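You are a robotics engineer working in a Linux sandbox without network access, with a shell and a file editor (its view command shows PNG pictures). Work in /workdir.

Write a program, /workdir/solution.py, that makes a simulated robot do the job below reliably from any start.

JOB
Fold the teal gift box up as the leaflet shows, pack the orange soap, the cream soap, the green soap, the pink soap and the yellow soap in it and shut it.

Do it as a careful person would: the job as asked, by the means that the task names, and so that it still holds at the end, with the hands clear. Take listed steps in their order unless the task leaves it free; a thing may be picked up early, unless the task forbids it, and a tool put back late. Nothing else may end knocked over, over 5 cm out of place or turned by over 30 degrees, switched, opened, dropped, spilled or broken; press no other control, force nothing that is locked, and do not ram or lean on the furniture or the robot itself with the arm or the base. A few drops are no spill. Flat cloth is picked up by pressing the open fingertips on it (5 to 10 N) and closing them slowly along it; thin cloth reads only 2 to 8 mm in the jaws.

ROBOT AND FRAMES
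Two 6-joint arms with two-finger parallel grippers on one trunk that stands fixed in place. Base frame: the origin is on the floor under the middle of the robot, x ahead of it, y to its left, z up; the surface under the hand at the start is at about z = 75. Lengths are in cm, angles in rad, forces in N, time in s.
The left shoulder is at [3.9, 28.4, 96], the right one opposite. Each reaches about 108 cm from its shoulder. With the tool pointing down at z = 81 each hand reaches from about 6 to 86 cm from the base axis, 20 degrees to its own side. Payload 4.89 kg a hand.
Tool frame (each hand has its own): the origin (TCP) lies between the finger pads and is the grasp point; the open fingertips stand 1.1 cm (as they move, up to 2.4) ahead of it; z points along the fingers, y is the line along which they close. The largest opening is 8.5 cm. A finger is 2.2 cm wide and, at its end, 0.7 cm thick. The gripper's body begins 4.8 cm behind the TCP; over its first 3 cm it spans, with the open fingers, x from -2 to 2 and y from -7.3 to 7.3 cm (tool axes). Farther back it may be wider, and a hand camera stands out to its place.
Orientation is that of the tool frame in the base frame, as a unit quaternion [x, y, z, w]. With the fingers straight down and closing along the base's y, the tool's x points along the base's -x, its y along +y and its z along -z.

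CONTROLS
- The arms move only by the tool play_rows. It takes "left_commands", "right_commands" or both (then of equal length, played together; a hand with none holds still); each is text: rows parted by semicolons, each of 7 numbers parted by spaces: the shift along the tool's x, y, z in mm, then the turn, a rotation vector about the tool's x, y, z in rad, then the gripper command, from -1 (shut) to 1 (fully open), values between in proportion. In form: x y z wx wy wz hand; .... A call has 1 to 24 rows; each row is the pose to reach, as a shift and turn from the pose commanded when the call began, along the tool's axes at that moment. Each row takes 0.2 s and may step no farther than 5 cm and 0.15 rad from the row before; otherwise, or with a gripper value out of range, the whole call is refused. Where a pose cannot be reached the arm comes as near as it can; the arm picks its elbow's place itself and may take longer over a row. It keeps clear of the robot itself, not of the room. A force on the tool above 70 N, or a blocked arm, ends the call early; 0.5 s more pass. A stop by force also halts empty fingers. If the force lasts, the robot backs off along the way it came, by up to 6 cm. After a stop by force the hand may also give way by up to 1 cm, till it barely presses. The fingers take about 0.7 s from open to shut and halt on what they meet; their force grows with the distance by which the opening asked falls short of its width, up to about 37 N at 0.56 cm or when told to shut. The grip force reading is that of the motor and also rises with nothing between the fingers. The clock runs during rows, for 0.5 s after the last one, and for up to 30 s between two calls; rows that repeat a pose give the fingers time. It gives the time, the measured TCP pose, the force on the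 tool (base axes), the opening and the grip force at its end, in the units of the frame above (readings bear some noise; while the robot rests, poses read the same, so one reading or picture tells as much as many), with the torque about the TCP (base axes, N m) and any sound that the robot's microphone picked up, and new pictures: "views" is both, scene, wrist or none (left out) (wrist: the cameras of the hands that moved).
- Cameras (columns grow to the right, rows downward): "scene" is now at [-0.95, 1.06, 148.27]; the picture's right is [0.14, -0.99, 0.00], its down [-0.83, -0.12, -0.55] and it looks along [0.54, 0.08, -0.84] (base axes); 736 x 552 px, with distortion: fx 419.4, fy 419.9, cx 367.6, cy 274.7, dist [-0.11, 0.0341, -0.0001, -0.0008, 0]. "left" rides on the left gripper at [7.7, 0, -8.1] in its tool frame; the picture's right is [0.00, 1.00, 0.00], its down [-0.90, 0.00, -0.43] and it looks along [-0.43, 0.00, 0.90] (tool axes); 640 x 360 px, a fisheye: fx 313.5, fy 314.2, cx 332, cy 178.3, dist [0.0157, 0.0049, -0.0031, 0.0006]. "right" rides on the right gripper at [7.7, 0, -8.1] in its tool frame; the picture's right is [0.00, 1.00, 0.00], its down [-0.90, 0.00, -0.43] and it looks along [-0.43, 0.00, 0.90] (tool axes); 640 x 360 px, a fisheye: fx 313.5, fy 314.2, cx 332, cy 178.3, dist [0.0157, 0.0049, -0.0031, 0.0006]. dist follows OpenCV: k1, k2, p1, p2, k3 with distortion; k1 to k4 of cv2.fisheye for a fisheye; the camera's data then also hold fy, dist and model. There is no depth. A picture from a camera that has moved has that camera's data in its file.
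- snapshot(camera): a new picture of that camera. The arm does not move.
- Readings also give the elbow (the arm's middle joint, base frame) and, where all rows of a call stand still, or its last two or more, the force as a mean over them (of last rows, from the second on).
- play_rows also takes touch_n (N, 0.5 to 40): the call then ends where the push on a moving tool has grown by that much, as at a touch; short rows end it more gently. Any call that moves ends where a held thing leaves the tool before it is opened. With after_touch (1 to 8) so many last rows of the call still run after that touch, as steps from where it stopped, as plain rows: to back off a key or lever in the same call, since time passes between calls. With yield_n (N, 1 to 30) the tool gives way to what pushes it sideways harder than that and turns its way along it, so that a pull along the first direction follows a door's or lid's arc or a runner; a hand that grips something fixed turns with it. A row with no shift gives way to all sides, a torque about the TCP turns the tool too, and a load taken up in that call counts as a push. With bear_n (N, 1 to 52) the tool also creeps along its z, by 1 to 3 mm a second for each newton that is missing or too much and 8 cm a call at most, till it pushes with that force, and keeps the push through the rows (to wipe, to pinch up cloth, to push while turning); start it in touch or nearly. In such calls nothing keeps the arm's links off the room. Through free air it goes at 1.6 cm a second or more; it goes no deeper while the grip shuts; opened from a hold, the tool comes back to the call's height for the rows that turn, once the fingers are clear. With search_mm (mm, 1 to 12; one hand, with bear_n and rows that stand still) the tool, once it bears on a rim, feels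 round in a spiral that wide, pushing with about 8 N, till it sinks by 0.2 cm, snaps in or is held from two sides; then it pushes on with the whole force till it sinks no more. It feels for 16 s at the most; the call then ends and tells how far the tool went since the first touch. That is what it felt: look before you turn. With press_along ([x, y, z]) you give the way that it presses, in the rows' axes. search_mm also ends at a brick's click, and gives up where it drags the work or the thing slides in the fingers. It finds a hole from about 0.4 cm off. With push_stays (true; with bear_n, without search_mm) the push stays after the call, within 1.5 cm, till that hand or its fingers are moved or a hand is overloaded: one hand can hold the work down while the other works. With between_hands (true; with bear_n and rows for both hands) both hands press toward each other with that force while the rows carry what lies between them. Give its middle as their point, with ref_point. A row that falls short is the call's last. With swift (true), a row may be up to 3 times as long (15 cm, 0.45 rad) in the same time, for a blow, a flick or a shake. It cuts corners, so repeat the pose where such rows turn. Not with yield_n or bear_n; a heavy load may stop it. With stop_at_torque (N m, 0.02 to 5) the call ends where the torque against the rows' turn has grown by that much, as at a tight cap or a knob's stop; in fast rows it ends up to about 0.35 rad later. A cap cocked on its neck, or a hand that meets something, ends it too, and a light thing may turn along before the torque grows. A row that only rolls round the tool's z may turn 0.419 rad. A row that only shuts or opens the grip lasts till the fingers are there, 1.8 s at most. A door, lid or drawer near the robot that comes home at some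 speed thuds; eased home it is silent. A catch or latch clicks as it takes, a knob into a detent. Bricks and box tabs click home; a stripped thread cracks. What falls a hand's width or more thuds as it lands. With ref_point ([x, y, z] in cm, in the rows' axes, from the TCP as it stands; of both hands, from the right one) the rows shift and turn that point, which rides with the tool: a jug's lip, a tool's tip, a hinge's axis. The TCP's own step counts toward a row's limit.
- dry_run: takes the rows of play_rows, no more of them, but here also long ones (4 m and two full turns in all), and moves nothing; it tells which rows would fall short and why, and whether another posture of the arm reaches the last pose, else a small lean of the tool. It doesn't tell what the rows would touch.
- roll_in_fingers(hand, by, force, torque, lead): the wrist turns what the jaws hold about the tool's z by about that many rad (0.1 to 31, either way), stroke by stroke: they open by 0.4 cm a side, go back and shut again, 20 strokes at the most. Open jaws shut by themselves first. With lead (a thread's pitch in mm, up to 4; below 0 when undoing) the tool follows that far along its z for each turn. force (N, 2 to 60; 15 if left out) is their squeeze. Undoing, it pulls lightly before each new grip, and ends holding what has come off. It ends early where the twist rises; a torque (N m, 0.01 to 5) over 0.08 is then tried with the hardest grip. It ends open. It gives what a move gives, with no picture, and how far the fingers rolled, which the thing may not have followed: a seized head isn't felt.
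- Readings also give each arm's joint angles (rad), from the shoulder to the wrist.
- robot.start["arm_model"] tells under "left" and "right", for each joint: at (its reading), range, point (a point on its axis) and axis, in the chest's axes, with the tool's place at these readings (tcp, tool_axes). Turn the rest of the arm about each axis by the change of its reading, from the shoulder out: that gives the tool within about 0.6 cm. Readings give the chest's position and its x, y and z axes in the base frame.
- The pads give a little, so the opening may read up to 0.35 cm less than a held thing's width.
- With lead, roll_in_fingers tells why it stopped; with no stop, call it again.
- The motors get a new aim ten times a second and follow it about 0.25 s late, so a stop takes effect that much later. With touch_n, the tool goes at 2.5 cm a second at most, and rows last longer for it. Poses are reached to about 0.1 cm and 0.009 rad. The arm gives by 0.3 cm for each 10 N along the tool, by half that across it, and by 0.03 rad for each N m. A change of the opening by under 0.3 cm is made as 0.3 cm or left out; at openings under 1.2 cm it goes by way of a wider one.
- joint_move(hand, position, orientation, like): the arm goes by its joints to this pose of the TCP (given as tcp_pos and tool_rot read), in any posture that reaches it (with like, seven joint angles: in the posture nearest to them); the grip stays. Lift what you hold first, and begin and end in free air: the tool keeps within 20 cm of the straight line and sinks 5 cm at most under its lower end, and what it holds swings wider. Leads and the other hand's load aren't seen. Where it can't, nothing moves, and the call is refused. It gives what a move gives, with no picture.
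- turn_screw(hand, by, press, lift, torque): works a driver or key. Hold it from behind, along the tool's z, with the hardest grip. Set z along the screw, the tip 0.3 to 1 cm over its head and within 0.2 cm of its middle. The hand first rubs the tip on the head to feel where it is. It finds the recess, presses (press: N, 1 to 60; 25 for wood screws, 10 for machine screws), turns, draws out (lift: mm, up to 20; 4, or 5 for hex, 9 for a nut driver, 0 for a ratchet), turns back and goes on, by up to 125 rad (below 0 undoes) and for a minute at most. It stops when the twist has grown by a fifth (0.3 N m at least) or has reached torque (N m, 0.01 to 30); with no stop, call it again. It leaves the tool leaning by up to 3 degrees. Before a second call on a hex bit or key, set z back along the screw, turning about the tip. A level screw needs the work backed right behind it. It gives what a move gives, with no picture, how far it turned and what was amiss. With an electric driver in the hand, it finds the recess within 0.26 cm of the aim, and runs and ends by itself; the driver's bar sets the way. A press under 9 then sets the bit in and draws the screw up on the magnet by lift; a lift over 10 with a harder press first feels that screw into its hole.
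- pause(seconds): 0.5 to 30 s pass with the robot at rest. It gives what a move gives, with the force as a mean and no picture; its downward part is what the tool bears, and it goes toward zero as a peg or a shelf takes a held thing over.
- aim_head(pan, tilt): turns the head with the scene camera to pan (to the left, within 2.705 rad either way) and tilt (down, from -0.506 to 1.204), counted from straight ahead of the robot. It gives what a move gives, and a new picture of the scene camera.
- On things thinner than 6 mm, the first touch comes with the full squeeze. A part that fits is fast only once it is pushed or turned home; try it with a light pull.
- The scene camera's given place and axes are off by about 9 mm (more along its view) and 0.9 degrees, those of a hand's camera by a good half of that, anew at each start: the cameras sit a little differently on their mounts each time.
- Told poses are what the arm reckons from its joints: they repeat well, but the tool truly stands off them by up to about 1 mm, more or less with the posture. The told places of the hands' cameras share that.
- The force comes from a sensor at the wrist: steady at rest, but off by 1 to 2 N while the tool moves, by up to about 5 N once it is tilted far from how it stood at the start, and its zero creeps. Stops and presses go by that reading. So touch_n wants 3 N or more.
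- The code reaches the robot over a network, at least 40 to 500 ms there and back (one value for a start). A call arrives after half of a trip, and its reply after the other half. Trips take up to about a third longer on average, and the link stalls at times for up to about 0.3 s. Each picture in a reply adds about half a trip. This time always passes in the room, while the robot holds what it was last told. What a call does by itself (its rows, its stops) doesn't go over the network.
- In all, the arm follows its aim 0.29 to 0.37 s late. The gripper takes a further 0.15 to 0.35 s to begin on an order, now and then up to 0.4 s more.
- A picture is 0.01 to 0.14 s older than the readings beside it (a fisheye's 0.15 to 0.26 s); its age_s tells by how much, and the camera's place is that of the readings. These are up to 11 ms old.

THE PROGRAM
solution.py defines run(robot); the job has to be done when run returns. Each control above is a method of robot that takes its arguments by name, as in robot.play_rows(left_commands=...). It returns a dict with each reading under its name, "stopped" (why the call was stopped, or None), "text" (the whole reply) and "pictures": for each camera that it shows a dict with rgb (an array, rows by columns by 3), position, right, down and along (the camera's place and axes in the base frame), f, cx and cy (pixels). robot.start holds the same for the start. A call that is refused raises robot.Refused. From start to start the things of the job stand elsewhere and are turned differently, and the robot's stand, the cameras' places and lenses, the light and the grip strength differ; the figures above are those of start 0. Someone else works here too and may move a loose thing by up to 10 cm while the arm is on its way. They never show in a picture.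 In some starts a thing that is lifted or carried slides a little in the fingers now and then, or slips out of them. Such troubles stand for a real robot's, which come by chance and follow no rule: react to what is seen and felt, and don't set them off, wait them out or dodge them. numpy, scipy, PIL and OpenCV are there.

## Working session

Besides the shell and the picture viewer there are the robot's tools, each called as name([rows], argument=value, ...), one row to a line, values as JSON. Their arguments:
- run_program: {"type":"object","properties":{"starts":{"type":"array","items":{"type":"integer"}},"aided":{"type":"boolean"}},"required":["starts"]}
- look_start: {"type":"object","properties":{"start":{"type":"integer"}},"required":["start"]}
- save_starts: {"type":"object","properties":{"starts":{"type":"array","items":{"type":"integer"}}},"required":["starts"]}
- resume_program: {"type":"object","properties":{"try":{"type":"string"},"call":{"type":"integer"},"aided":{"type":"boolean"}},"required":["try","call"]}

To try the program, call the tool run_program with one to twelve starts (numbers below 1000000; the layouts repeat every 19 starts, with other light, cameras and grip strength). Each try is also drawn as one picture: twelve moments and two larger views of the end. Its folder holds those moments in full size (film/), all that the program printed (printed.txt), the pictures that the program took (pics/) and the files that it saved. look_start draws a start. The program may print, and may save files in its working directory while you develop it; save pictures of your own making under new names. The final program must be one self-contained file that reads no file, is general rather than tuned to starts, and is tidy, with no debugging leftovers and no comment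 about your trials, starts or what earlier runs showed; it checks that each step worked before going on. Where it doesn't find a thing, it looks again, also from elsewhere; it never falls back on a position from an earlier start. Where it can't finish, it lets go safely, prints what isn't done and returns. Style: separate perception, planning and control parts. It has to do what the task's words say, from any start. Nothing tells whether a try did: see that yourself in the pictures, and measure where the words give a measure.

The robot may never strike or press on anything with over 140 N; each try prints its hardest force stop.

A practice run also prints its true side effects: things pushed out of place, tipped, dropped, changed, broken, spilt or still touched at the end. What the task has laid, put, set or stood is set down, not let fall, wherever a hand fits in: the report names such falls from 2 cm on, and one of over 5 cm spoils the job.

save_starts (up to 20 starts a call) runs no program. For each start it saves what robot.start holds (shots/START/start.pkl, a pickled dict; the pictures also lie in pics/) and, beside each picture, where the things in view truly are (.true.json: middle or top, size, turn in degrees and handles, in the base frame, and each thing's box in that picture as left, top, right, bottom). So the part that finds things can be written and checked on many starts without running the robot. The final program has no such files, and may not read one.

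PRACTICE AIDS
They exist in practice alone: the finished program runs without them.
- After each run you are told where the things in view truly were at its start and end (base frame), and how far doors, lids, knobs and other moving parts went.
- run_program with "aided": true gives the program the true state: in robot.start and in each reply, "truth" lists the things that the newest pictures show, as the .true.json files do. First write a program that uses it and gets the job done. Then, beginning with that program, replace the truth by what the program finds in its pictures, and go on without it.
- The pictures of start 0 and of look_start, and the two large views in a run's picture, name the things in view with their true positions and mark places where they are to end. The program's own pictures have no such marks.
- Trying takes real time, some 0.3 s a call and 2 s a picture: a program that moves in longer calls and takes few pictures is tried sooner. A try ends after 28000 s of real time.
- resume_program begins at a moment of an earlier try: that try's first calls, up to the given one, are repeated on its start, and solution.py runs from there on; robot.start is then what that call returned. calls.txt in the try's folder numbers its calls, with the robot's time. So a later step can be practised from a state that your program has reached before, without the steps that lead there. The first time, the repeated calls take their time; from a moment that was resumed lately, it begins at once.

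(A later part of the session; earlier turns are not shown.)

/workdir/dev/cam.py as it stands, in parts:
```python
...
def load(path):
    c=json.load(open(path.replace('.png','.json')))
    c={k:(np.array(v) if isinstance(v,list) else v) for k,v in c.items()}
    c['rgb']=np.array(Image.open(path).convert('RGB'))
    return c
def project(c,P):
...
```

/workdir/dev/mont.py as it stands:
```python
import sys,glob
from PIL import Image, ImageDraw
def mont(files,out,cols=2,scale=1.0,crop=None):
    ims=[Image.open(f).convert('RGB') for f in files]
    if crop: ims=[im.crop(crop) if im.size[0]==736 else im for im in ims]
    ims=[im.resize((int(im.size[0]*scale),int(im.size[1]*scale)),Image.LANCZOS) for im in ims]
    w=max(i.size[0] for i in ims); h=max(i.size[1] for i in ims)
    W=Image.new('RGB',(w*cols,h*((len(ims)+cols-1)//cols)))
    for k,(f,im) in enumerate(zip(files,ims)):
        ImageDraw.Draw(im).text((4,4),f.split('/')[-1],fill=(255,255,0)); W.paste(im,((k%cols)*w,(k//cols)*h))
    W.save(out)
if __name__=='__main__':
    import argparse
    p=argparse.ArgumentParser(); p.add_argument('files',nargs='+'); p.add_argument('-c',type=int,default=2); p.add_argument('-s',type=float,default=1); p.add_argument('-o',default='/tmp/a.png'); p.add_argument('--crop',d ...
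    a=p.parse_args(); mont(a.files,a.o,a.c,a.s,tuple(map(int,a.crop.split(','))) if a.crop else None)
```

```bash
cd /workdir; cat dev/seq7.py; cat dev/cam.py; cat dev/replay.py; cat dev/rs.sh; cat dev/maps.py
```

```text
import sys; sys.path.insert(0,'/workdir/dev')
from exp2 import *
from replay import Rec
def run(robot):
    robot=Rec(robot)
    try: main(robot)
    except SystemExit: pass
    finally: robot.save()
def main(robot):
    x=X(robot); c=x.c
    go(c,'left',x.pose((-14,0,15),-V,g=4.5)); go(c,'right',x.pose((8,0,15),U))
    x.hold('right',3,0,U,U,20); x.brace('right',(5,0,0))
    x.fold2('left',(-10.65,0),-U,-V,4.8,153); x.up('left'); x.st('LS',['left'],True)
    x.up('right'); go(c,'right',x.pose((15,0,12),-V,g=4.5))
    x.hold('left',-3,0,-U,-U,20); x.brace('left',(-5,0,0))
    x.fold2('right',(10.65,0),U,-V,4.8,153); x.up('right'); x.st('RS',['right'],True)
    go(c,'right',x.pose((15,-5,10),U))
    x.ear('right',1,-1,152); x.ear('right',1,1,152); x.st('ears',['right'],True)
    x.up('left'); go(c,'left',x.pose((-15,0,12),-U))
    x.hold('right',3,0,U,U,20)
    x.ear('left',-1,-1,152); x.ear('left',-1,1,152); x.st('ears',['left','scene'])
    x.up('right'); go(c,'right',x.pose((6,-12,14),U,g=4.5))
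    aw=unit((-1,1,0)); x.hold('left',-3,3,aw,aw,20); x.brace('left',(0,5,0))
    h='right'; H=(0,-8.15); d=-V; g=3.2
    x.lift(h,(0,-13.25),d,U,4.9,force=14,to=60,high=12); x.st('FW1',['right'],True)
    x.wedge(h,H,d,U,10,g,.5)
    go(c,h,*[x.face(H,d,U,a,8.3,g) for a in np.linspace(10,85,12)],step=1.2); x.f('up'); x.st('FW2',['right'],True)
    go(c,h,*[x.face(H,d,U,a,8.3,g) for a in np.linspace(85,20,8)],x.face(H,d,U,20,13,g)); x.st('FW3',['right'],True)
    def back(v,z,lean): # inner back corner of shut fingers
        p,R,g=x.pad(np.array([0,v,z]),d,U,lean,0.); return p+x.b.R@(d*cs(lean)[0]-Z*cs(lean)[1])*.72,R,g
    def inner(v,z,g,lean=0): return x.pad(np.array([0,v,z]),V,U,-lean,g)
    go(c,h,*[back(-20,4,25)]*4,back(-17,2,25),step=1)
    go(c,h,*[back(-8.15-7.6*cs(a)[0]-.15,.15+7.6*cs(a)[1],25) for a in np.linspace(20,88,10)],step=1.2); x.f('up'); x.st('FW2',['right'],True)
    def over(a,r): return -8.0+r*cs(a)[1]-.3*cs(a)[0],5.0+r*cs(a)[0]+.3*cs(a)[1]
    go(c,h,*[back(*over(a,np.interp(a,[0,50],[2.9,4.0])),np.interp(a,[0,75],[25,11])) for a in np.linspace(10,75,8)]); x.f('over'); x.st('FW3',['right'],True)
    rows=[]
    for w in np.linspace(.6,4.8,8): rows+=[inner(*over(75,3.5),w,11)]*2
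    go(c,h,*rows); x.f('open'); x.st('FW4',['right'],True)
    for a in (90,105,120,135,150):
        v=-7.5+3.3*cs(a)[1]-.15*cs(a)[0]; z=4.95+3.3*cs(a)[0]+.15*cs(a)[1]; w=v+8.3+np.interp(a,[90,135,180],[.4,0,-.3]); ln=np.interp(a,[90,150],[11,0])
        go(c,h,*[inner(v,z,w,ln)]*4); x.f('roll %d w %.2f'%(a,c.last['right_opening'])); x.st('',['right'],True)
        if x.F(h)[2]>30: raise SystemExit
    def mid(v,z,g): return x.pose((0,v,z),U,g=g)
    for v,z,w in ((-7.0,1.4,2.6),(-7.0,.6,2.6),(-7.3,.6,2.0),(-7.5,.7,1.6),(-7.7,.9,1.2),(-7.8,1.1,.8),(-7.8,1.1,0)):
        go(c,h,*[mid(v,z,w)]*4); x.f('pinch %.1f w %.2f %.0f'%(w,c.last['right_opening'],c.last['right_grip_force'])); x.st('',['right'],True)
    r=robot.pause(seconds=3); print(r.get('heard'),r['right_opening']); x.st('wait',['right'],True)
    go(c,h,*[mid(-7.8,1.2,3)]*4); x.f('open'); x.up(h,8); x.f('up'); x.st('end',['right'])
    go(c,h,*[mid(-7.4,8,0)]*4,mid(-7.4,5.8,0))
    for z in (5.2,5.0,4.8,4.6,4.4):
        go(c,h,mid(-7.4,z,0),mid(-7.4,z,0)); x.f('press %.1f'%z); x.st('',['right'],True)
    x.up(h,5); x.f('up'); x.st('end',['right'])
    go(c,'right',x.pose((14,0,14),U)); x.up('left',12); go(c,'left',x.pose((-15,10,14),-U))
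    x.hold('right',3,0,U,U,20); x.brace('right',(0,0,0))
    x.ear2('left',-1,1,152); x.st('ear',['left'])
    x.lift=x.lift3; c.strict=1
    x.ear2('left',-1,1,156,dwell=14,a0=40); x.st('ear',['left']); x.up('right',12)
    go(c,'right',x.pose((15,8,14),U))
    x.hold('left',-3,0,-U,-U,20,high=12); x.brace('left',(0,0,0))
    x.ear2('right',1,1,156,dwell=14,a0=40); x.st('ear',['right']); x.up('left',12); x.up('right',4)
    go(c,'left',x.pose((-14,22,15),-V,g=4.5)); x.hold('right',3,22,U,U,20,high=12); x.brace('right',(5,0,0))
    x.fold2('left',(-10.2,22.3),-U,-V,3.85,100,dwell=.5); x.up('left'); x.st('LW',['left'],True)
    x.up('right'); go(c,'right',x.pose((15,22,12),-V,g=4.5))
    x.hold('left',-3,22,-U,-U,20); x.brace('left',(-5,0,0))
    x.fold2('right',(10.2,22.3),U,-V,3.85,100,dwell=.5); x.up('right'); x.st('RW',['right'],True)
    x.up('left'); go(c,'right',x.pose((4,32,12),U,g=4.5))
    aw=unit((-1,-1,0)); x.hold('left',-4,20,aw,aw,25); x.brace('left',(0,-5,0))
    x.fold2('right',(3,28.3),V,U,3.9,150,dwell=6); x.up('right'); x.up('left',12); x.st('FLAP',['right','scene'])
    h='right'
    go(c,'left',x.pose((-12,6,16),unit((-1,-1,0)))); aw=unit((-1,-.3,0)); x.hold('left',-3,0,aw,aw,22,high=12); x.brace('left',(0,0,0))
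    def lidp(a,r,n):
        co,si=cs(a); return np.array([3,8.15+r*co-n*si,.15+r*si+n*co])
    def flap(a,g,n=1.6,ln=None):
        ln=a if ln is None else ln
        return x.pose(lidp(a,20.2,n),U,-Z*cs(ln)[0]+V*cs(ln)[1],g)
    go(c,h,x.pose((3,28,12),U,g=3),flap(0,3,5,ln=-8),flap(0,3,ln=-8)); go(c,h,flap(0,0,ln=-8)); x.f('pinch %.2f'%c.last['right_opening'])
    go(c,h,*[flap(a,0,ln=a*1.1-8) for a in (*range(5,56,5),50,45,40,35,30)],step=1.5); x.f('back')
    go(c,h,flap(30,4,ln=25)); go(c,h,flap(30,4,9,ln=25)); x.st('free',['right','left','scene'],True)
    def behind(v,z,lean,up=0.,u=3):
        co,si=cs(lean); zz=-Z*co-V*si; xx=V*co-Z*si
        return x.pose(np.array([u,v,z])+xx*1.1+zz*up,V,zz,0.)
    def onlid(a,r): co,si=cs(a); return 8.15+r*co+.15*si,.15+r*si-.15*co
    x.up(h,4); go(c,h,x.pose((3,28,18),V),behind(32,10,25),behind(30,2.5,30))
    go(c,h,*[behind(*onlid(a,20.2),30,2.5) for a in np.linspace(12,55,12)],step=2)
    go(c,h,*[behind(*onlid(a,np.interp(a,[60,88],[17.5,7])),30) for a in np.linspace(60,92,10)],step=2); x.f('92'); x.st('',['left','right'],True)
    # holder to the wall top; pre-fold the lid crease
    def stop(v,z): return x.pose((-3,v,z),-V,-Z*cs(8)[0]+V*cs(8)[1],5)
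    go(c,h,*[behind(*onlid(a,np.interp(a,[60,88],[17.5,7])),30) for a in np.linspace(92,60,10)],*[behind(*onlid(a,20.2),30,2.5) for a in np.linspace(55,35,5)],step=2)
    x.up('left',10); x.st('',['left'])
    go(c,'left',x.pose((-3,-8,12),-V,g=5),stop(-7.9,10),stop(-7.9,6),step=3); go(c,'left',stop(-7.9,4.8),stop(-7.9,4.8),step=.4); x.f('stop')
    go(c,h,*[behind(*onlid(a,np.interp(a,[45,85],[20.2,16])),20,np.interp(a,[45,70],[2.5,0]),u=2) for a in np.linspace(40,85,10)],step=2)
    def shut(a,r=10,u=2):
        co,si=cs(a); return behind(8.15+r*co+.15*si,5+r*si-.15*co,np.interp(a,[90,130,180],[20,15,15]),u=u)
    go(c,h,*[shut(a) for a in (95,105,112,112)],step=1.5); x.f('112'); x.st('',['left'],True)
    go(c,h,*[shut(a) for a in (105,95)],*[behind(*onlid(a,np.interp(a,[45,85],[20.2,16])),20,np.interp(a,[45,70],[2.5,0]),u=2) for a in np.linspace(85,38,6)],step=2); x.st('rest',['left','scene'],True)
    go(c,h,behind(28,12,15,u=18)); go(c,h,x.pose((20,16,18),V),x.pose((24,5,18),U)); x.up('left',6); go(c,'left',x.pose((-22,-4,16),-V))
    soaps={t['name']:t for t in robot.start['truth'] if t['name'].endswith('soap')}
    def down(p,yaw,g):
        R=rot(Z,rad(yaw))@np.diag([-1.,1,-1]); return np.array(p,float)+Z*tiplen(g),R,g
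    for n,(u,v,long) in zip(('orange','cream','green','pink','yellow'),((-6.2,3.2,0),(0,3.2,0),(6.2,3.2,0),(-3.9,-2.8,1),(3.9,-2.8,1))):
        t=soaps[n+' soap']; w=6. if long else 4.2
        for k in range(5):
            px,py,_=t['centre']; yaw=(t['yaw']+90*long+90)%180-90
            go(c,h,down((px,py,88),yaw,w+1.6),down((px,py,81),yaw,w+1.6)); t2=[t for t in robot.snapshot(camera=h)['truth']+robot.snapshot(camera='scene')['truth'] if t['name']==n+' soap'][0]
            if t2['centre']==t['centre']: break
            print('moved',n); t=t2
        go(c,h,down((px,py,76.2),yaw,w+1.6),step=1.5)
        p,R,_=down((px,py,76.2),yaw,w); go(c,h,(p,R,w-.4)); go(c,h,(p+Z*8,R,w-.4)); print(n,c.last['right_opening'])
        q=x.pose((u,v,.8),-V,g=w); go(c,h,x.pose((19,-5,9),-V,g=w)[:2]+(w-.4,),x.pose((u,-4,9),-V,g=w)[:2]+(w-.4,),(q[0]+Z*8,q[1],w-.4),(q[0]+Z*1,q[1],w-.4)); go(c,h,(q[0],q[1],w-.4),step=.5)
        go(c,h,(q[0],q[1],w+.7)); go(c,h,(q[0]+Z*8,q[1],w+.7),x.pose((u,-4,9),-V,g=w+.7),x.pose((19,-5,10),-V,g=w+.7))
    go(c,h,x.pose((22,-4,16),-V)); x.st('packed',['right','scene'])
    def vblock(sg,psi,th,gap=0.,lift=0.,w=4.5):
        be=min(90,47+(psi-55)*.85); H=np.array([0,8.15+4.85*cs(be)[0],.15+4.85*cs(be)[1]])
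        l=V*cs(psi)[0]+Z*cs(psi)[1]; n=-V*cs(psi)[1]+Z*cs(psi)[0]
        e=sg*U*cs(th)[0]+n*cs(th)[1]; m=sg*U*cs(th)[1]-n*cs(th)[0]; d=2.7
        sB=np.interp(psi,[55,90],[13.5,12.5]); ds=np.interp(psi,[90,155],[0,2.2])*cs(th)[1]
        B=H+l*sB+sg*U*10.2+e*d; A=B-n*d*cs(th)[1]-l*ds; A=A-sg*U*math.sqrt(w*w-np.sum((A-B)**2))
        y=unit(B-A); z0=-Z-sg*U*.2-V*np.interp(psi,[55,85,110],[.62,.3,.1]); z=unit(z0-(z0@y)*y)
        xx=np.cross(y,z); xx=xx*np.sign(xx@(sg*U+V))
        def sup(side,dd): return max((side*y*(w/2+t)+xx*k)@dd for t in(0,.7) for k in(-1.1,1.1))
        mid=(A+B)/2+xx*1.1
        p=mid+n*(n@A-.15-gap-sup(-1,n)-n@mid)
        p=p+sg*U*((-m@p)-(-m@B-.15-sup(1,-m)))/max(cs(th)[1],.7)*(th>30)
        return x.pose(p+Z*lift,-xx,z,w)
    def both(specs,**kw): return c.play({hh:chain(c,hh,[vblock(sg,*q) for q in specs],step=9,astep=9 if len(robot.log)<322 else .14) for hh,sg in(('left',-1),('right',1))},**kw)
    go(c,h,x.pose((22,0,18),-V,g=4.5),x.pose((20,22,17),-V,g=4.5),vblock(1,55,0,5.,1),vblock(1,55,0,4.))
    go(c,h,*[vblock(1,a,0) for a in range(55,91,5)]); x.f('90'); x.st('',['right','scene'])
    go(c,'left',x.pose((-22,0,22),-V,g=4.5),x.pose((-18,14,22),-V,g=4.5),vblock(-1,90,0,3.,5),vblock(-1,90,0,2.),vblock(-1,90,0)); go(c,h,vblock(1,90,0))
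    both([(a,0) for a in range(93,121,3)]); x.f('120'); x.st('',['left','right'],True)
    for t0 in (0,30,60):
        both([(120+t/25,t) for t in range(t0+5,t0+36 if t0==60 else t0+31,5)]); x.f('squeezed'); x.st('',['left','right'],True)
    c.psi=124
    for a in (135,145,155):
        both([(a-k,95) for k in (9,6,3,0) if a-k>c.psi]); c.psi=a; x.f('%d'%a); x.st('',['left','right'],True)
        if max(np.linalg.norm(x.F(hh)) for hh in('left','right'))>15: return
    x.st('',['scene'],True)
    both([(155,t) for t in range(90,-1,-5)]); x.f('released'); x.st('',['left','right'],True)
    go(c,'left',vblock(-1,155,0,1.),vblock(-1,155,0,2.,4),x.pose((-12,-12,17),-V,g=5),stop(-12,12),stop(-11,6),step=3); x.st('',['left','right'],True)
    go(c,'left',stop(-7.9,5.6),step=.8); go(c,'left',stop(-7.9,4.9),stop(-7.9,4.9),step=.4); x.f('guide'); x.st('',['left','right'],True)
    for a in (160,165,170,0,175,180,183,185):
        if a==0:
            go(c,'left',stop(-8.5,5.6),stop(-10,7),stop(-12,12),step=1); x.st('left off',['left','right'],True); continue
        go(c,h,vblock(1,a,0),vblock(1,a,0),step=1); x.f('%d'%a); x.st('',['left','right'],True)
        if np.linalg.norm(x.F(h))>15: break
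    robot.pause(seconds=14)
    x.up(h,2); x.st('up',['left','right'],True); x.up(h,8); x.st('up',['left','right','scene'],True)
    robot.pause(seconds=20); x.st('later',['left','right','scene'],True)
import numpy as np, cv2, json
from PIL import Image
def load(path):
    c=json.load(open(path.replace('.png','.json')))
    c={k:(np.array(v) if isinstance(v,list) else v) for k,v in c.items()}
    c['rgb']=np.array(Image.open(path).convert('RGB'))
    return c
def project(c,P):
    P=np.asarray(P,float); d=P-c['position']
    x=d@c['right']; y=d@c['down']; z=d@c['along']
    k=c['dist']
    if c['model']=='fisheye':
        r=np.hypot(x,y); th=np.arctan2(r,z); t2=th*th
        td=th*(1+t2*(k[0]+t2*(k[1]+t2*(k[2]+t2*k[3]))))
        s=td/np.maximum(r,1e-9); u=x*s; v=y*s
    else:
        a=x/z;b=y/z;r2=a*a+b*b
        g=1+r2*(k[0]+r2*(k[1]+r2*k[4]))
        u=a*g+2*k[2]*a*b+k[3]*(r2+2*a*a); v=b*g+k[2]*(r2+2*b*b)+2*k[3]*a*b
    return np.stack([c['cx']+c['f']*u,c['cy']+c['fy']*v],-1)
def rays(c,px):
    px=np.asarray(px,float).reshape(-1,1,2)
    K=np.array([[c['f'],0,c['cx']],[0,c['fy'],c['cy']],[0,0,1]])
    if c['model']=='fisheye': n=cv2.fisheye.undistortPoints(px,K,np.array(c['dist']))
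    else: n=cv2.undistortPoints(px,K,np.array(c['dist']))
    n=n.reshape(-1,2)
    return n[:,:1]*c['right']+n[:,1:]*c['down']+c['along']
def onplane(c,px,z):
    r=rays(c,px); t=(z-c['position'][2])/r[:,2]
    return c['position']+r*t[:,None]
def rectify(c,origin,ex,ey,w,h,res):
    u,v=np.meshgrid(np.arange(int(w*res))/res,np.arange(int(h*res))/res)
    P=np.asarray(origin)+u[...,None]*np.asarray(ex)+v[...,None]*np.asarray(ey)
    px=project(c,P).astype(np.float32)
    return cv2.remap(c['rgb'],px[...,0],px[...,1],cv2.INTER_CUBIC)
"""Development only: records replies, and feeds them back when a try is resumed."""
import sys, pickle, os, json, atexit
class Rec:
    def __init__(s,robot):
        s._r=robot; s.Refused=robot.Refused; s.log=[]; s.pre=[]; s.start=robot.start
        if robot.start.get('time',1)!=0.0 and os.path.exists('/workdir/dev/resume.json'):
            j=json.load(open('/workdir/dev/resume.json'))
            d=pickle.load(open('/workdir/'+j['try']+'/log.pkl','rb'))
            s.start=d['start']; s.pre=d['log'][:j['call']]; s.out=sys.stdout; sys.stdout=open(os.devnull,'w')
    def replaying(s): return len(s.log)<len(s.pre)
    def save(s): pickle.dump({'start':s.start,'log':s.log},open('log.pkl','wb'))
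    def __getattr__(s,name):
        def call(**kw):
            i=len(s.log)
            if i<len(s.pre):
                n,k,r=s.pre[i]
                if n!=name or k!=kw: print(file=s.out,end=' ');s.out.write('!! differs %d '%(i+1)) and 0 and print('!! replay differs at call',i+1,name,n)
                if i+1==len(s.pre): sys.stdout=s.out; print('==== resumed after call',i+1)
            else:
                try: r=getattr(s._r,name)(**kw)
                except s.Refused as e: r=('refused',str(e))
            s.log.append((name,kw,r))
            if isinstance(r,tuple): raise s.Refused(r[1])
            return r
        return call
#!/bin/bash
echo "{\"try\":\"runs/$1\",\"call\":$2}" > /workdir/dev/resume.json
import sys; sys.path.insert(0,'dev')
from cam import *
ims=[]
for s in range(19):
    c=load(f'shots/{s}/pics/000_scene.png'); res=2.6
    im=rectify(c,[110,80,75],[0,-1,0],[-1,0,0],140,100,res).copy()
    P=lambda x,y:(int((80-y)*res),int((110-x)*res))
    for x in range(20,110,20): cv2.line(im,P(x,80),P(x,-60),(255,255,255),1); cv2.putText(im,str(x),P(x,79),0,.35,(255,0,0))
    for y in range(-40,80,20): cv2.line(im,P(10,y),P(110,y),(255,255,255),1); cv2.putText(im,str(y),P(12,y),0,.35,(255,0,0))
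    cv2.putText(im,str(s),(150,20),0,.8,(255,255,0),2)
    ims.append(im)
ims.append(ims[0]*0)
Image.fromarray(np.vstack([np.hstack(ims[i:i+4]) for i in range(0,20,4)])).save('/tmp/a.png')
import pickle
for s in range(19):
    T={}
    for cam in('scene','left','right'):
        for t in json.load(open(f'shots/{s}/pics/000_{cam}.true.json'))['things']: T[t['name']]=t
    print(s,*['%s %s %s'%(n[-7:],T[n]['centre'][:2],T[n]['yaw']) for n in('teal gift box','soap board','gift box leaflet') if n in T], [n for n in T if not any(k in n for k in('soap','peg','gift'))])
print(T.get('soap board'),T.get('gift box leaflet'))
```

View /tmp/a.png

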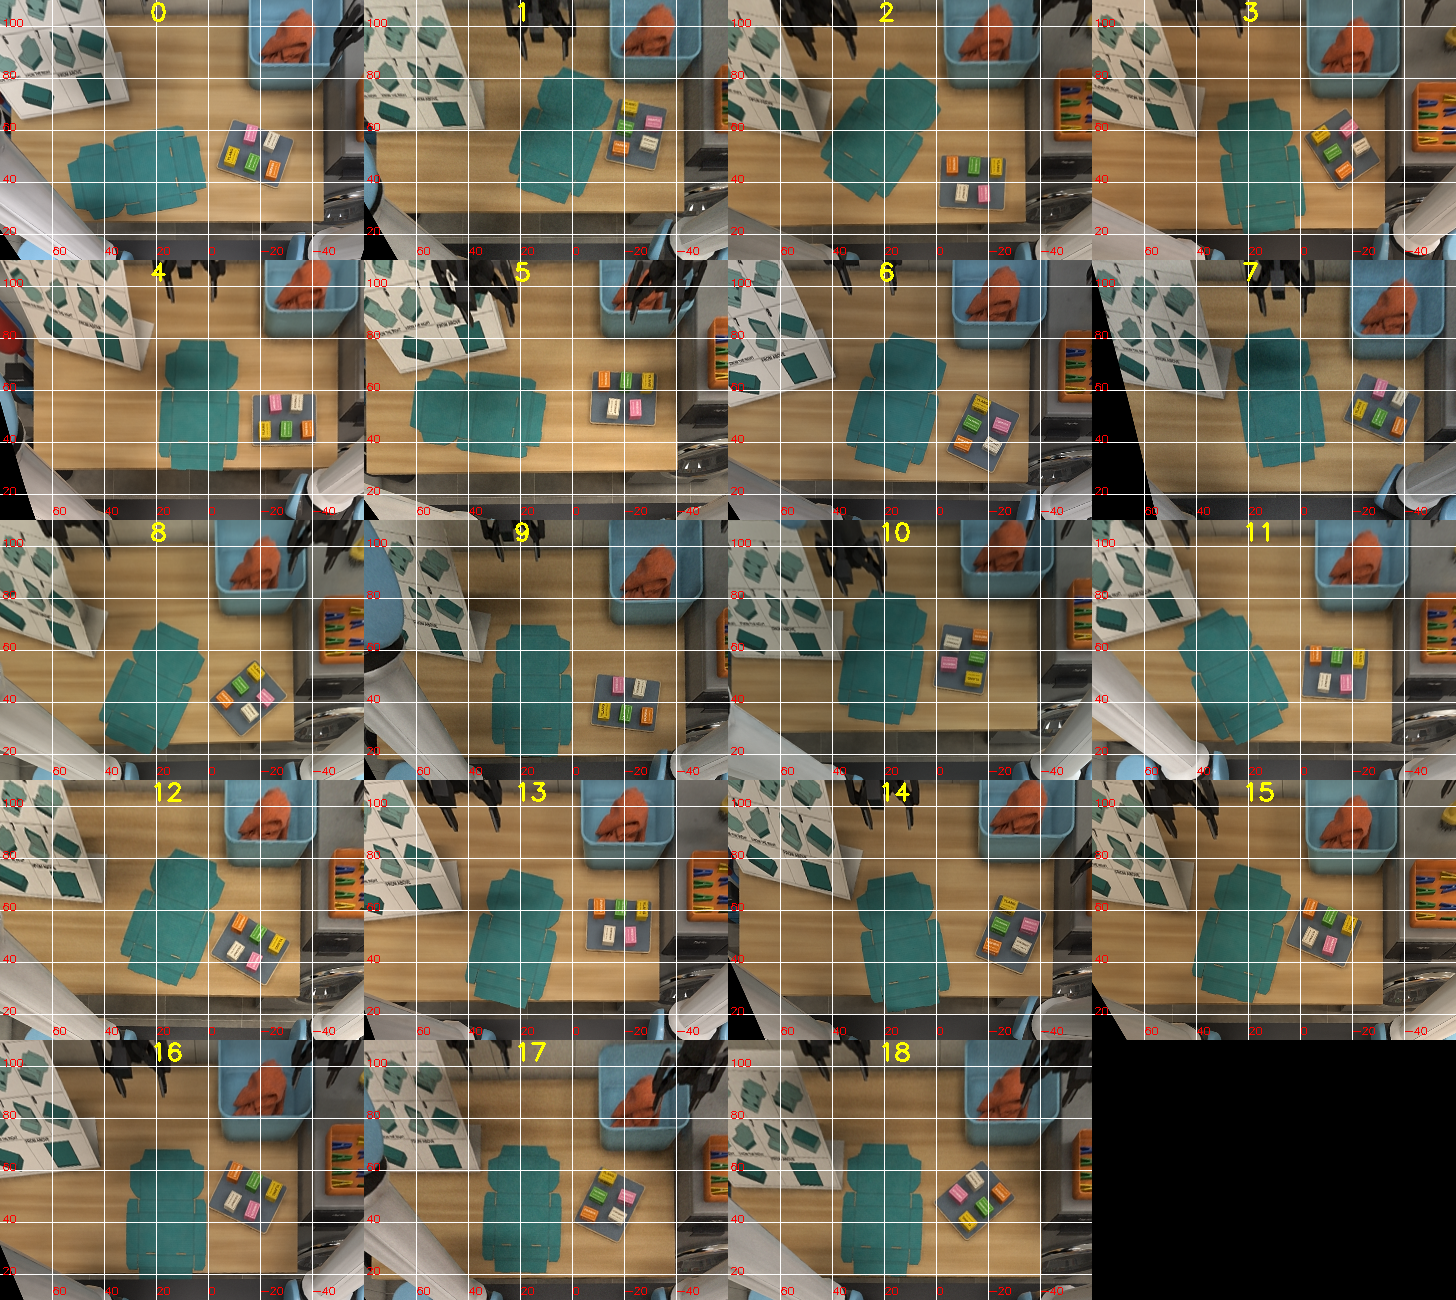

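View /workdir/shots/4/pics/000_scene.png

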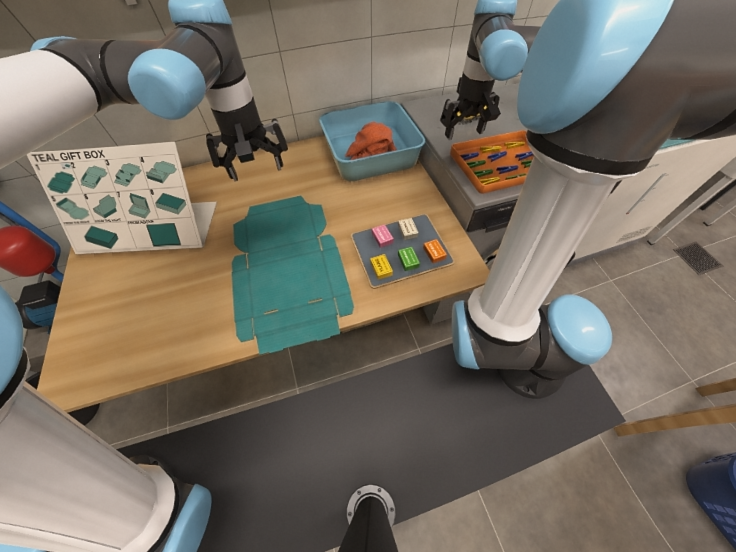

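```bash
cd /workdir; python3 -c "
import pickle,numpy as np
s=pickle.load(open('shots/4/start.pkl','rb'))
print(s.keys())
print(s['arm_model'])
print(s['text'][:1500])
print({k:v for k,v in s['pictures']['left'].items() if k!='rgb'})
"; cat shots/4/pics/000_scene.true.json | python3 -c "
import json,sys
for t in json.load(sys.stdin)['things']: print(t)"; ls runs/051_start4 runs/051_start4/pics | head -30; du -sh runs
```

```text
dict_keys(['stopped', 'text', 'time', 'left_tcp_pos', 'left_tool_rot', 'left_ft_force', 'left_moment', 'left_opening', 'left_grip_force', 'left_joint angles', 'left_elbow', 'right_tcp_pos', 'right_tool_rot', 'right_ft_force', 'right_moment', 'right_opening', 'right_grip_force', 'right_joint angles', 'right_elbow', 'chest position', 'chest axes', 'head pan, tilt', 'pictures', 'arm_model'])
{'left': {'at': [0.44331, 0.3084, 0.0, 1.41162, 1.71985, 1.57062, 0.44401], 'range': [[-2.96706, 2.96706], [-1.65806, 1.95477], [0.0, 0.0], [0.03491, 2.86234], [-1.15192, 4.76475], [-2.96706, 2.96706], [-3.05433, 3.05433]], 'point': [[6.0, 42.0, 0.0], [0.08, 29.53, 0.0], [0.08, 29.53, 0.0], [17.35, 35.83, 40.49], [52.37, 19.21, 34.67], [46.92, 7.73, 34.67], [55.95, 3.44, 24.67]], 'axis': [[0.0, 0.0, -1.0], [0.429, 0.9033, 0.0], [0.0, 0.0, 0.0], [0.429, 0.9033, 0.0], [-0.429, -0.9033, 0.0], [0.9033, -0.429, -0.0001], [0.0002, 0.0001, 1.0]], 'slides': [False, False, False, False, False, False, False], 'tcp': [55.95, 3.44, 10.46], 'tool_axes': [[-1.0, -0.0007, 0.0002], [-0.0007, 1.0, -0.0001], [-0.0002, -0.0001, -1.0]]}, 'right': {'at': [-0.37577, 0.18169, 0.0, 1.73992, 1.92126, 1.56975, -0.37594], 'range': [[-2.96706, 2.96706], [-1.65806, 1.95477], [0.0, 0.0], [0.03491, 2.86234], [-1.15192, 4.76475], [-2.96706, 2.96706], [-3.05433, 3.05433]], 'point': [[6.0, -42.0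, 0.0], [11.06, -29.16, 0.0], [11.06, -29.16, 0.0], [13.4, -44.17, 41.8], [47.65, -57.68, 28.33], [52.31, -45.86, 28.33], [61.61, -49.52, 18.32]], 'axis': [[0.0, 0.0, 1.0], [0.367, 0.9302, 0.0], [0.0, 0.0, 0.0], [0.367, 0.9302, 0.0], [-0.367, -0.9302, 0.0], [-0.9302, 0.367, 0.0004], [0.0001, 0.0011, -1.0]], 'slides': [False, False, False, False, False, False, False], 'tcp': [61.61, -49.51, 4.12], 'tool_axes': [[-1.0, -0.0002, -0.0001], [-0.0002, 1.0, 0.0011], [0.0001, 0.0011, -1.0]]}}
time: 0.0
left_tcp_pos: [55.94, 3.46, 106.46]
left_tool_rot: [-0.001, 1.0, 0.0, 0.0]
left_ft_force: [0.0, 0.0, 0.0]
left_moment: [0.0, 0.0, 0.0]
left_opening: 8.52
left_grip_force: 0.1
left_joint angles: [0.443, 0.309, 0.0, 1.412, 1.719, 1.571, 0.443]
left_elbow: [17.31, 35.8, 136.47]
right_tcp_pos: [61.63, -49.48, 100.11]
right_tool_rot: [0.0, 1.0, 0.001, 0.0]
right_ft_force: [0.0, 0.0, 0.0]
right_moment: [0.0, 0.0, 0.0]
right_opening: 8.52
right_grip_force: 0.0
right_joint angles: [-0.375, 0.182, 0.0, 1.74, 1.922, 1.569, -0.375]
right_elbow: [13.38, -44.2, 137.8]
chest position: [-0.01, -0.0, 95.99]
chest axes: [[1.0, 0.0004, 0.0], [-0.0004, 1.0, 0.0], [0.0, 0.0, 1.0]]
head pan, tilt: [-0.321, 1.002]
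{'position': array([ 48.28,   3.37, 114.52]), 'right': array([-1.1e-03,  1.0e+00,  2.0e-04]), 'down': array([9.026e-01, 8.000e-04, 4.305e-01]), 'along': array([ 4.305e-01,  6.000e-04, -9.026e-01]), 'f': 313.5, 'cx': 332.0, 'cy': 178.3, 'fy': 314.2, 'dist': array([ 0.0157,  0.0049, -0.0031,  0.0006]), 'model': 'fisheye', 'age_s': 0.178}
{'name': 'teal gift box', 'centre': [47.3, 5.0, 75.1], 'size': [21.3, 16.3, 0.3], 'yaw': -92.0, 'tilt': 0, 'foot_top_z': [75.0, 75.3], 'box': [248, 251, 334, 318]}
{'name': 'orange soap', 'centre': [43.2, -36.1, 76.8], 'size': [6.0, 4.2, 2.2], 'yaw': 4.0, 'tilt': 0, 'foot_top_z': [75.7, 77.9], 'box': [423, 239, 447, 263]}
{'name': 'teal gift box inside', 'top': [47.4, 4.9, 75.3], 'size': [18.6, 12.6], 'yaw': -92.0}
{'name': 'cream soap', 'centre': [53.1, -32.0, 76.8], 'size': [6.0, 4.2, 2.2], 'yaw': -3.0, 'tilt': 0, 'foot_top_z': [75.7, 77.9], 'box': [398, 218, 418, 240]}
{'name': 'green soap', 'centre': [43.1, -28.1, 76.8], 'size': [6.0, 4.2, 2.2], 'yaw': -1.0, 'tilt': 0, 'foot_top_z': [75.7, 77.9], 'box': [398, 247, 420, 271]}
{'name': 'pink soap', 'centre': [53.0, -24.0, 76.8], 'size': [6.0, 4.2, 2.2], 'yaw': 6.0, 'tilt': 0, 'foot_top_z': [75.7, 77.9], 'box': [372, 225, 393, 248]}
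{'name': 'yellow soap', 'centre': [43.0, -20.1, 76.8], 'size': [6.0, 4.2, 2.2], 'yaw': 2.0, 'tilt': 0, 'foot_top_z': [75.7, 77.9], 'box': [370, 254, 393, 279]}
{'name': 'clothes peg jaw', 'centre': [63.3, -57.9, 86.0], 'moves': 'turns', 'axis': [0.01, 0.0, -1.0], 'pivot': [63.8, -58.3, 85.9], 'now': -0.0, 'shut_open': [0.0, 18.0], 'box': [468, 160, 486, 168]}
{'name': 'clothes peg', 'centre': [59.9, -57.9, 86.0], 'size': [6.8, 1.0, 1.1], 'yaw': -92.0, 'tilt': 1, 'foot_top_z': [85.4, 86.5], 'box': [473, 169, 493, 175]}
{'name': 'clothes peg jaw', 'centre': [58.9, -57.9, 86.0], 'moves': 'turns', 'axis': [0.01, 0.0, -1.0], 'pivot': [59.4, -58.3, 85.9], 'now': -0.0, 'shut_open': [0.0, 18.0], 'box': [476, 170, 494, 178]}
{'name': 'clothes peg', 'centre': [64.4, -57.9, 86.0], 'size': [6.8, 1.0, 1.1], 'yaw': -91.0, 'tilt': 1, 'foot_top_z': [85.4, 86.5], 'box': [465, 159, 485, 166]}
{'name': 'clothes peg jaw', 'centre': [67.2, -57.8, 86.0], 'moves': 'turns', 'axis': [0.01, 0.0, -1.0], 'pivot': [67.7, -58.2, 85.9], 'now': -0.0, 'shut_open': [0.0, 18.0], 'box': [462, 153, 479, 161]}
{'name': 'clothes peg', 'centre': [56.1, -57.9, 86.0], 'size': [6.8, 1.0, 1.1], 'yaw': -89.0, 'tilt': 1, 'foot_top_z': [85.4, 86.5], 'box': [479, 177, 499, 183]}
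{'name': 'clothes peg', 'centre': [68.2, -57.7, 86.0], 'size': [6.8, 1.0, 1.1], 'yaw': -89.0, 'tilt': 1, 'foot_top_z': [85.4, 86.5], 'box': [460, 152, 478, 158]}
{'name': 'clothes peg jaw', 'centre': [55.0, -57.9, 86.0], 'moves': 'turns', 'axis': [0.01, 0.0, -1.0], 'pivot': [55.5, -58.3, 85.9], 'now': -0.0, 'shut_open': [0.0, 18.0], 'box': [483, 178, 500, 185]}
{'name': 'clothes peg', 'centre': [59.3, -66.5, 86.0], 'size': [6.8, 1.0, 1.1], 'yaw': -93.0, 'tilt': 1, 'foot_top_z': [85.4, 86.5], 'box': [496, 164, 518, 171]}
runs/051_start4:
calls.txt
film
film.png
log.pkl
pics
printed.txt
solution.py

runs/051_start4/pics:
370_scene.json
370_scene.png
372_left.json
372_left.png
373_right.json
373_right.png
375_left.json
375_left.png
376_right.json
376_right.png
379_left.json
379_left.png
380_right.json
380_right.png
382_left.json
382_left.png
383_right.json
383_right.png
385_left.json
385_left.png
1.8G	runs
```

```bash
cd /workdir; cat > dev/colors.py <<'E'
import sys; sys.path.insert(0,'dev')
from cam import *
import math
def chroma(px):
    px=px.astype(float)+4; return np.log(px[...,0]/px[...,1]),np.log(px[...,2]/px[...,1]),px.mean(-1)
rows={}
for s in range(19):
    T={}
    for cam in('scene','left','right'):
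        for t in json.load(open(f'shots/{s}/pics/000_{cam}.true.json'))['things']: T[t['name']]=t
    if s<3: print({k:(v.get('size'),v.get('foot_top_z')) for k,v in T.items() if 'peg' not in k and 'size' in v})
    assert T['teal gift box']['size']==[21.3,16.3,0.3],T['teal gift box']
    for cam in('scene','left','right'):
        c=load(f'shots/{s}/pics/000_{cam}.png')
        def samp(name,t,uv,z):
            a=math.radians(t['yaw']); P=[[t['centre'][0]+u*math.cos(a)-v*math.sin(a),t['centre'][1]+u*math.sin(a)+v*math.cos(a),z] for u,v in uv]
            px=project(c,P).round().astype(int); H,W=c['rgb'].shape[:2]
            if (px<0).any() or (px[:,0]>=W).any() or (px[:,1]>=H).any(): return
            v=np.median(np.stack(chroma(c['rgb'][px[:,1],px[:,0]]),-1),0); rows.setdefault((name,cam=='scene'),[]).append(v)
        b=T['teal gift box']; g=[(u,v) for u in(-4,-2,0,2,4) for v in(-4,-2,0,2,4)]
        samp('teal',b,g,75.3); samp('wood',b,[(u,v) for u in(-18,18) for v in(-4,-2,0,2,4)],75)
        if cam=='scene':
          for n in T:
            if n.endswith('soap'):
                m=np.zeros(c['rgb'].shape[:2],bool); l,t_,r,bt=T[n]['box']; 
                samp(n,T[n],[(u,v) for u in(-1.5,-.7,0,.7,1.5) for v in(-1,0,1)],77.9)
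for k,v in sorted(rows.items()):
    v=np.array(v); print(k,len(v),'min',v.min(0).round(2),'med',np.median(v,0).round(2),'max',v.max(0).round(2))
E
python3 dev/colors.py; ls runs/047_start4/pics | head -50; python3 dev/mont.py $(ls runs/047_start4/pics/*_right.png | head -3) $(ls runs/035_start4/pics/*_right.png | sed -n '1p;3p;8p') -c 2 -s 1.2
```

```text
{'teal gift box': ([21.3, 16.3, 0.3], [75.0, 75.3]), 'orange soap': ([6.0, 4.2, 2.2], [75.7, 77.9]), 'teal gift box inside': ([18.6, 12.6], None), 'cream soap': ([6.0, 4.2, 2.2], [75.7, 77.9]), 'green soap': ([6.0, 4.2, 2.2], [75.7, 77.9]), 'pink soap': ([6.0, 4.2, 2.2], [75.7, 77.9]), 'yellow soap': ([6.0, 4.2, 2.2], [75.7, 77.9])}
{'teal gift box': ([21.3, 16.3, 0.3], [75.0, 75.3]), 'orange soap': ([6.0, 4.2, 2.2], [75.7, 77.9]), 'teal gift box inside': ([18.6, 12.6], None), 'cream soap': ([6.0, 4.2, 2.2], [75.7, 77.9]), 'green soap': ([6.0, 4.2, 2.2], [75.7, 77.9]), 'pink soap': ([6.0, 4.2, 2.2], [75.7, 77.9]), 'yellow soap': ([6.0, 4.2, 2.2], [75.7, 77.9])}
{'teal gift box': ([21.3, 16.3, 0.3], [75.0, 75.3]), 'orange soap': ([6.0, 4.2, 2.2], [75.7, 77.9]), 'teal gift box inside': ([18.6, 12.6], None), 'cream soap': ([6.0, 4.2, 2.2], [75.7, 77.9]), 'green soap': ([6.0, 4.2, 2.2], [75.7, 77.9]), 'pink soap': ([6.0, 4.2, 2.2], [75.7, 77.9]), 'yellow soap': ([6.0, 4.2, 2.2], [75.7, 77.9])}
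('cream soap', True) 19 min [-6.000e-02 -2.100e-01  9.633e+01] med [ 8.0000e-02 -1.7000e-01  1.7867e+02] max [1.3000e-01 2.0000e-02 2.2533e+02]
('green soap', True) 19 min [-0.54 -1.05 53.67] med [-0.4  -0.76 94.67] max [-7.0000e-02 -1.4000e-01  1.3267e+02]
('orange soap', True) 19 min [ 0.2  -1.51 80.  ] med [  0.47  -0.74 127.33] max [  0.62  -0.36 155.67]
('pink soap', True) 19 min [1.000e-02 3.000e-02 7.433e+01] med [4.60e-01 1.10e-01 1.58e+02] max [5.8000e-01 1.7000e-01 1.8633e+02]
('teal', False) 7 min [-0.72 -0.11 76.67] med [-6.800e-01 -3.000e-02  8.567e+01] max [-6.6e-01  1.0e-02  1.0e+02]
('teal', True) 19 min [-0.73 -0.09 72.67] med [-6.600e-01 -5.000e-02  9.167e+01] max [-6.2000e-01  1.0000e-02  1.1033e+02]
('wood', False) 4 min [  0.2   -0.42 110.5 ] med [  0.21  -0.36 121.25] max [  0.22  -0.34 162.83]
('wood', True) 19 min [  0.18  -0.48 101.5 ] med [  0.23  -0.41 124.33] max [  0.3   -0.37 142.  ]
('yellow soap', True) 19 min [ 3.00e-02 -1.98e+00  7.50e+01] med [  0.2   -1.63 124.  ] max [ 2.6000e-01 -1.3000e-01  1.5067e+02]
268_left.json
268_left.png
270_left.json
270_left.png
271_scene.json
271_scene.png
277_right.json
277_right.png
278_scene.json
278_scene.png
287_right.json
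287_right.png
288_scene.json
288_scene.png
290_right.json
290_right.png
291_scene.json
291_scene.png
293_right.json
293_right.png
294_scene.json
294_scene.png
303_right.json
303_right.png
304_scene.json
304_scene.png
313_right.json
313_right.png
314_scene.json
314_scene.png
323_right.json
323_right.png
324_scene.json
324_scene.png
333_right.json
333_right.png
334_scene.json
334_scene.png
```

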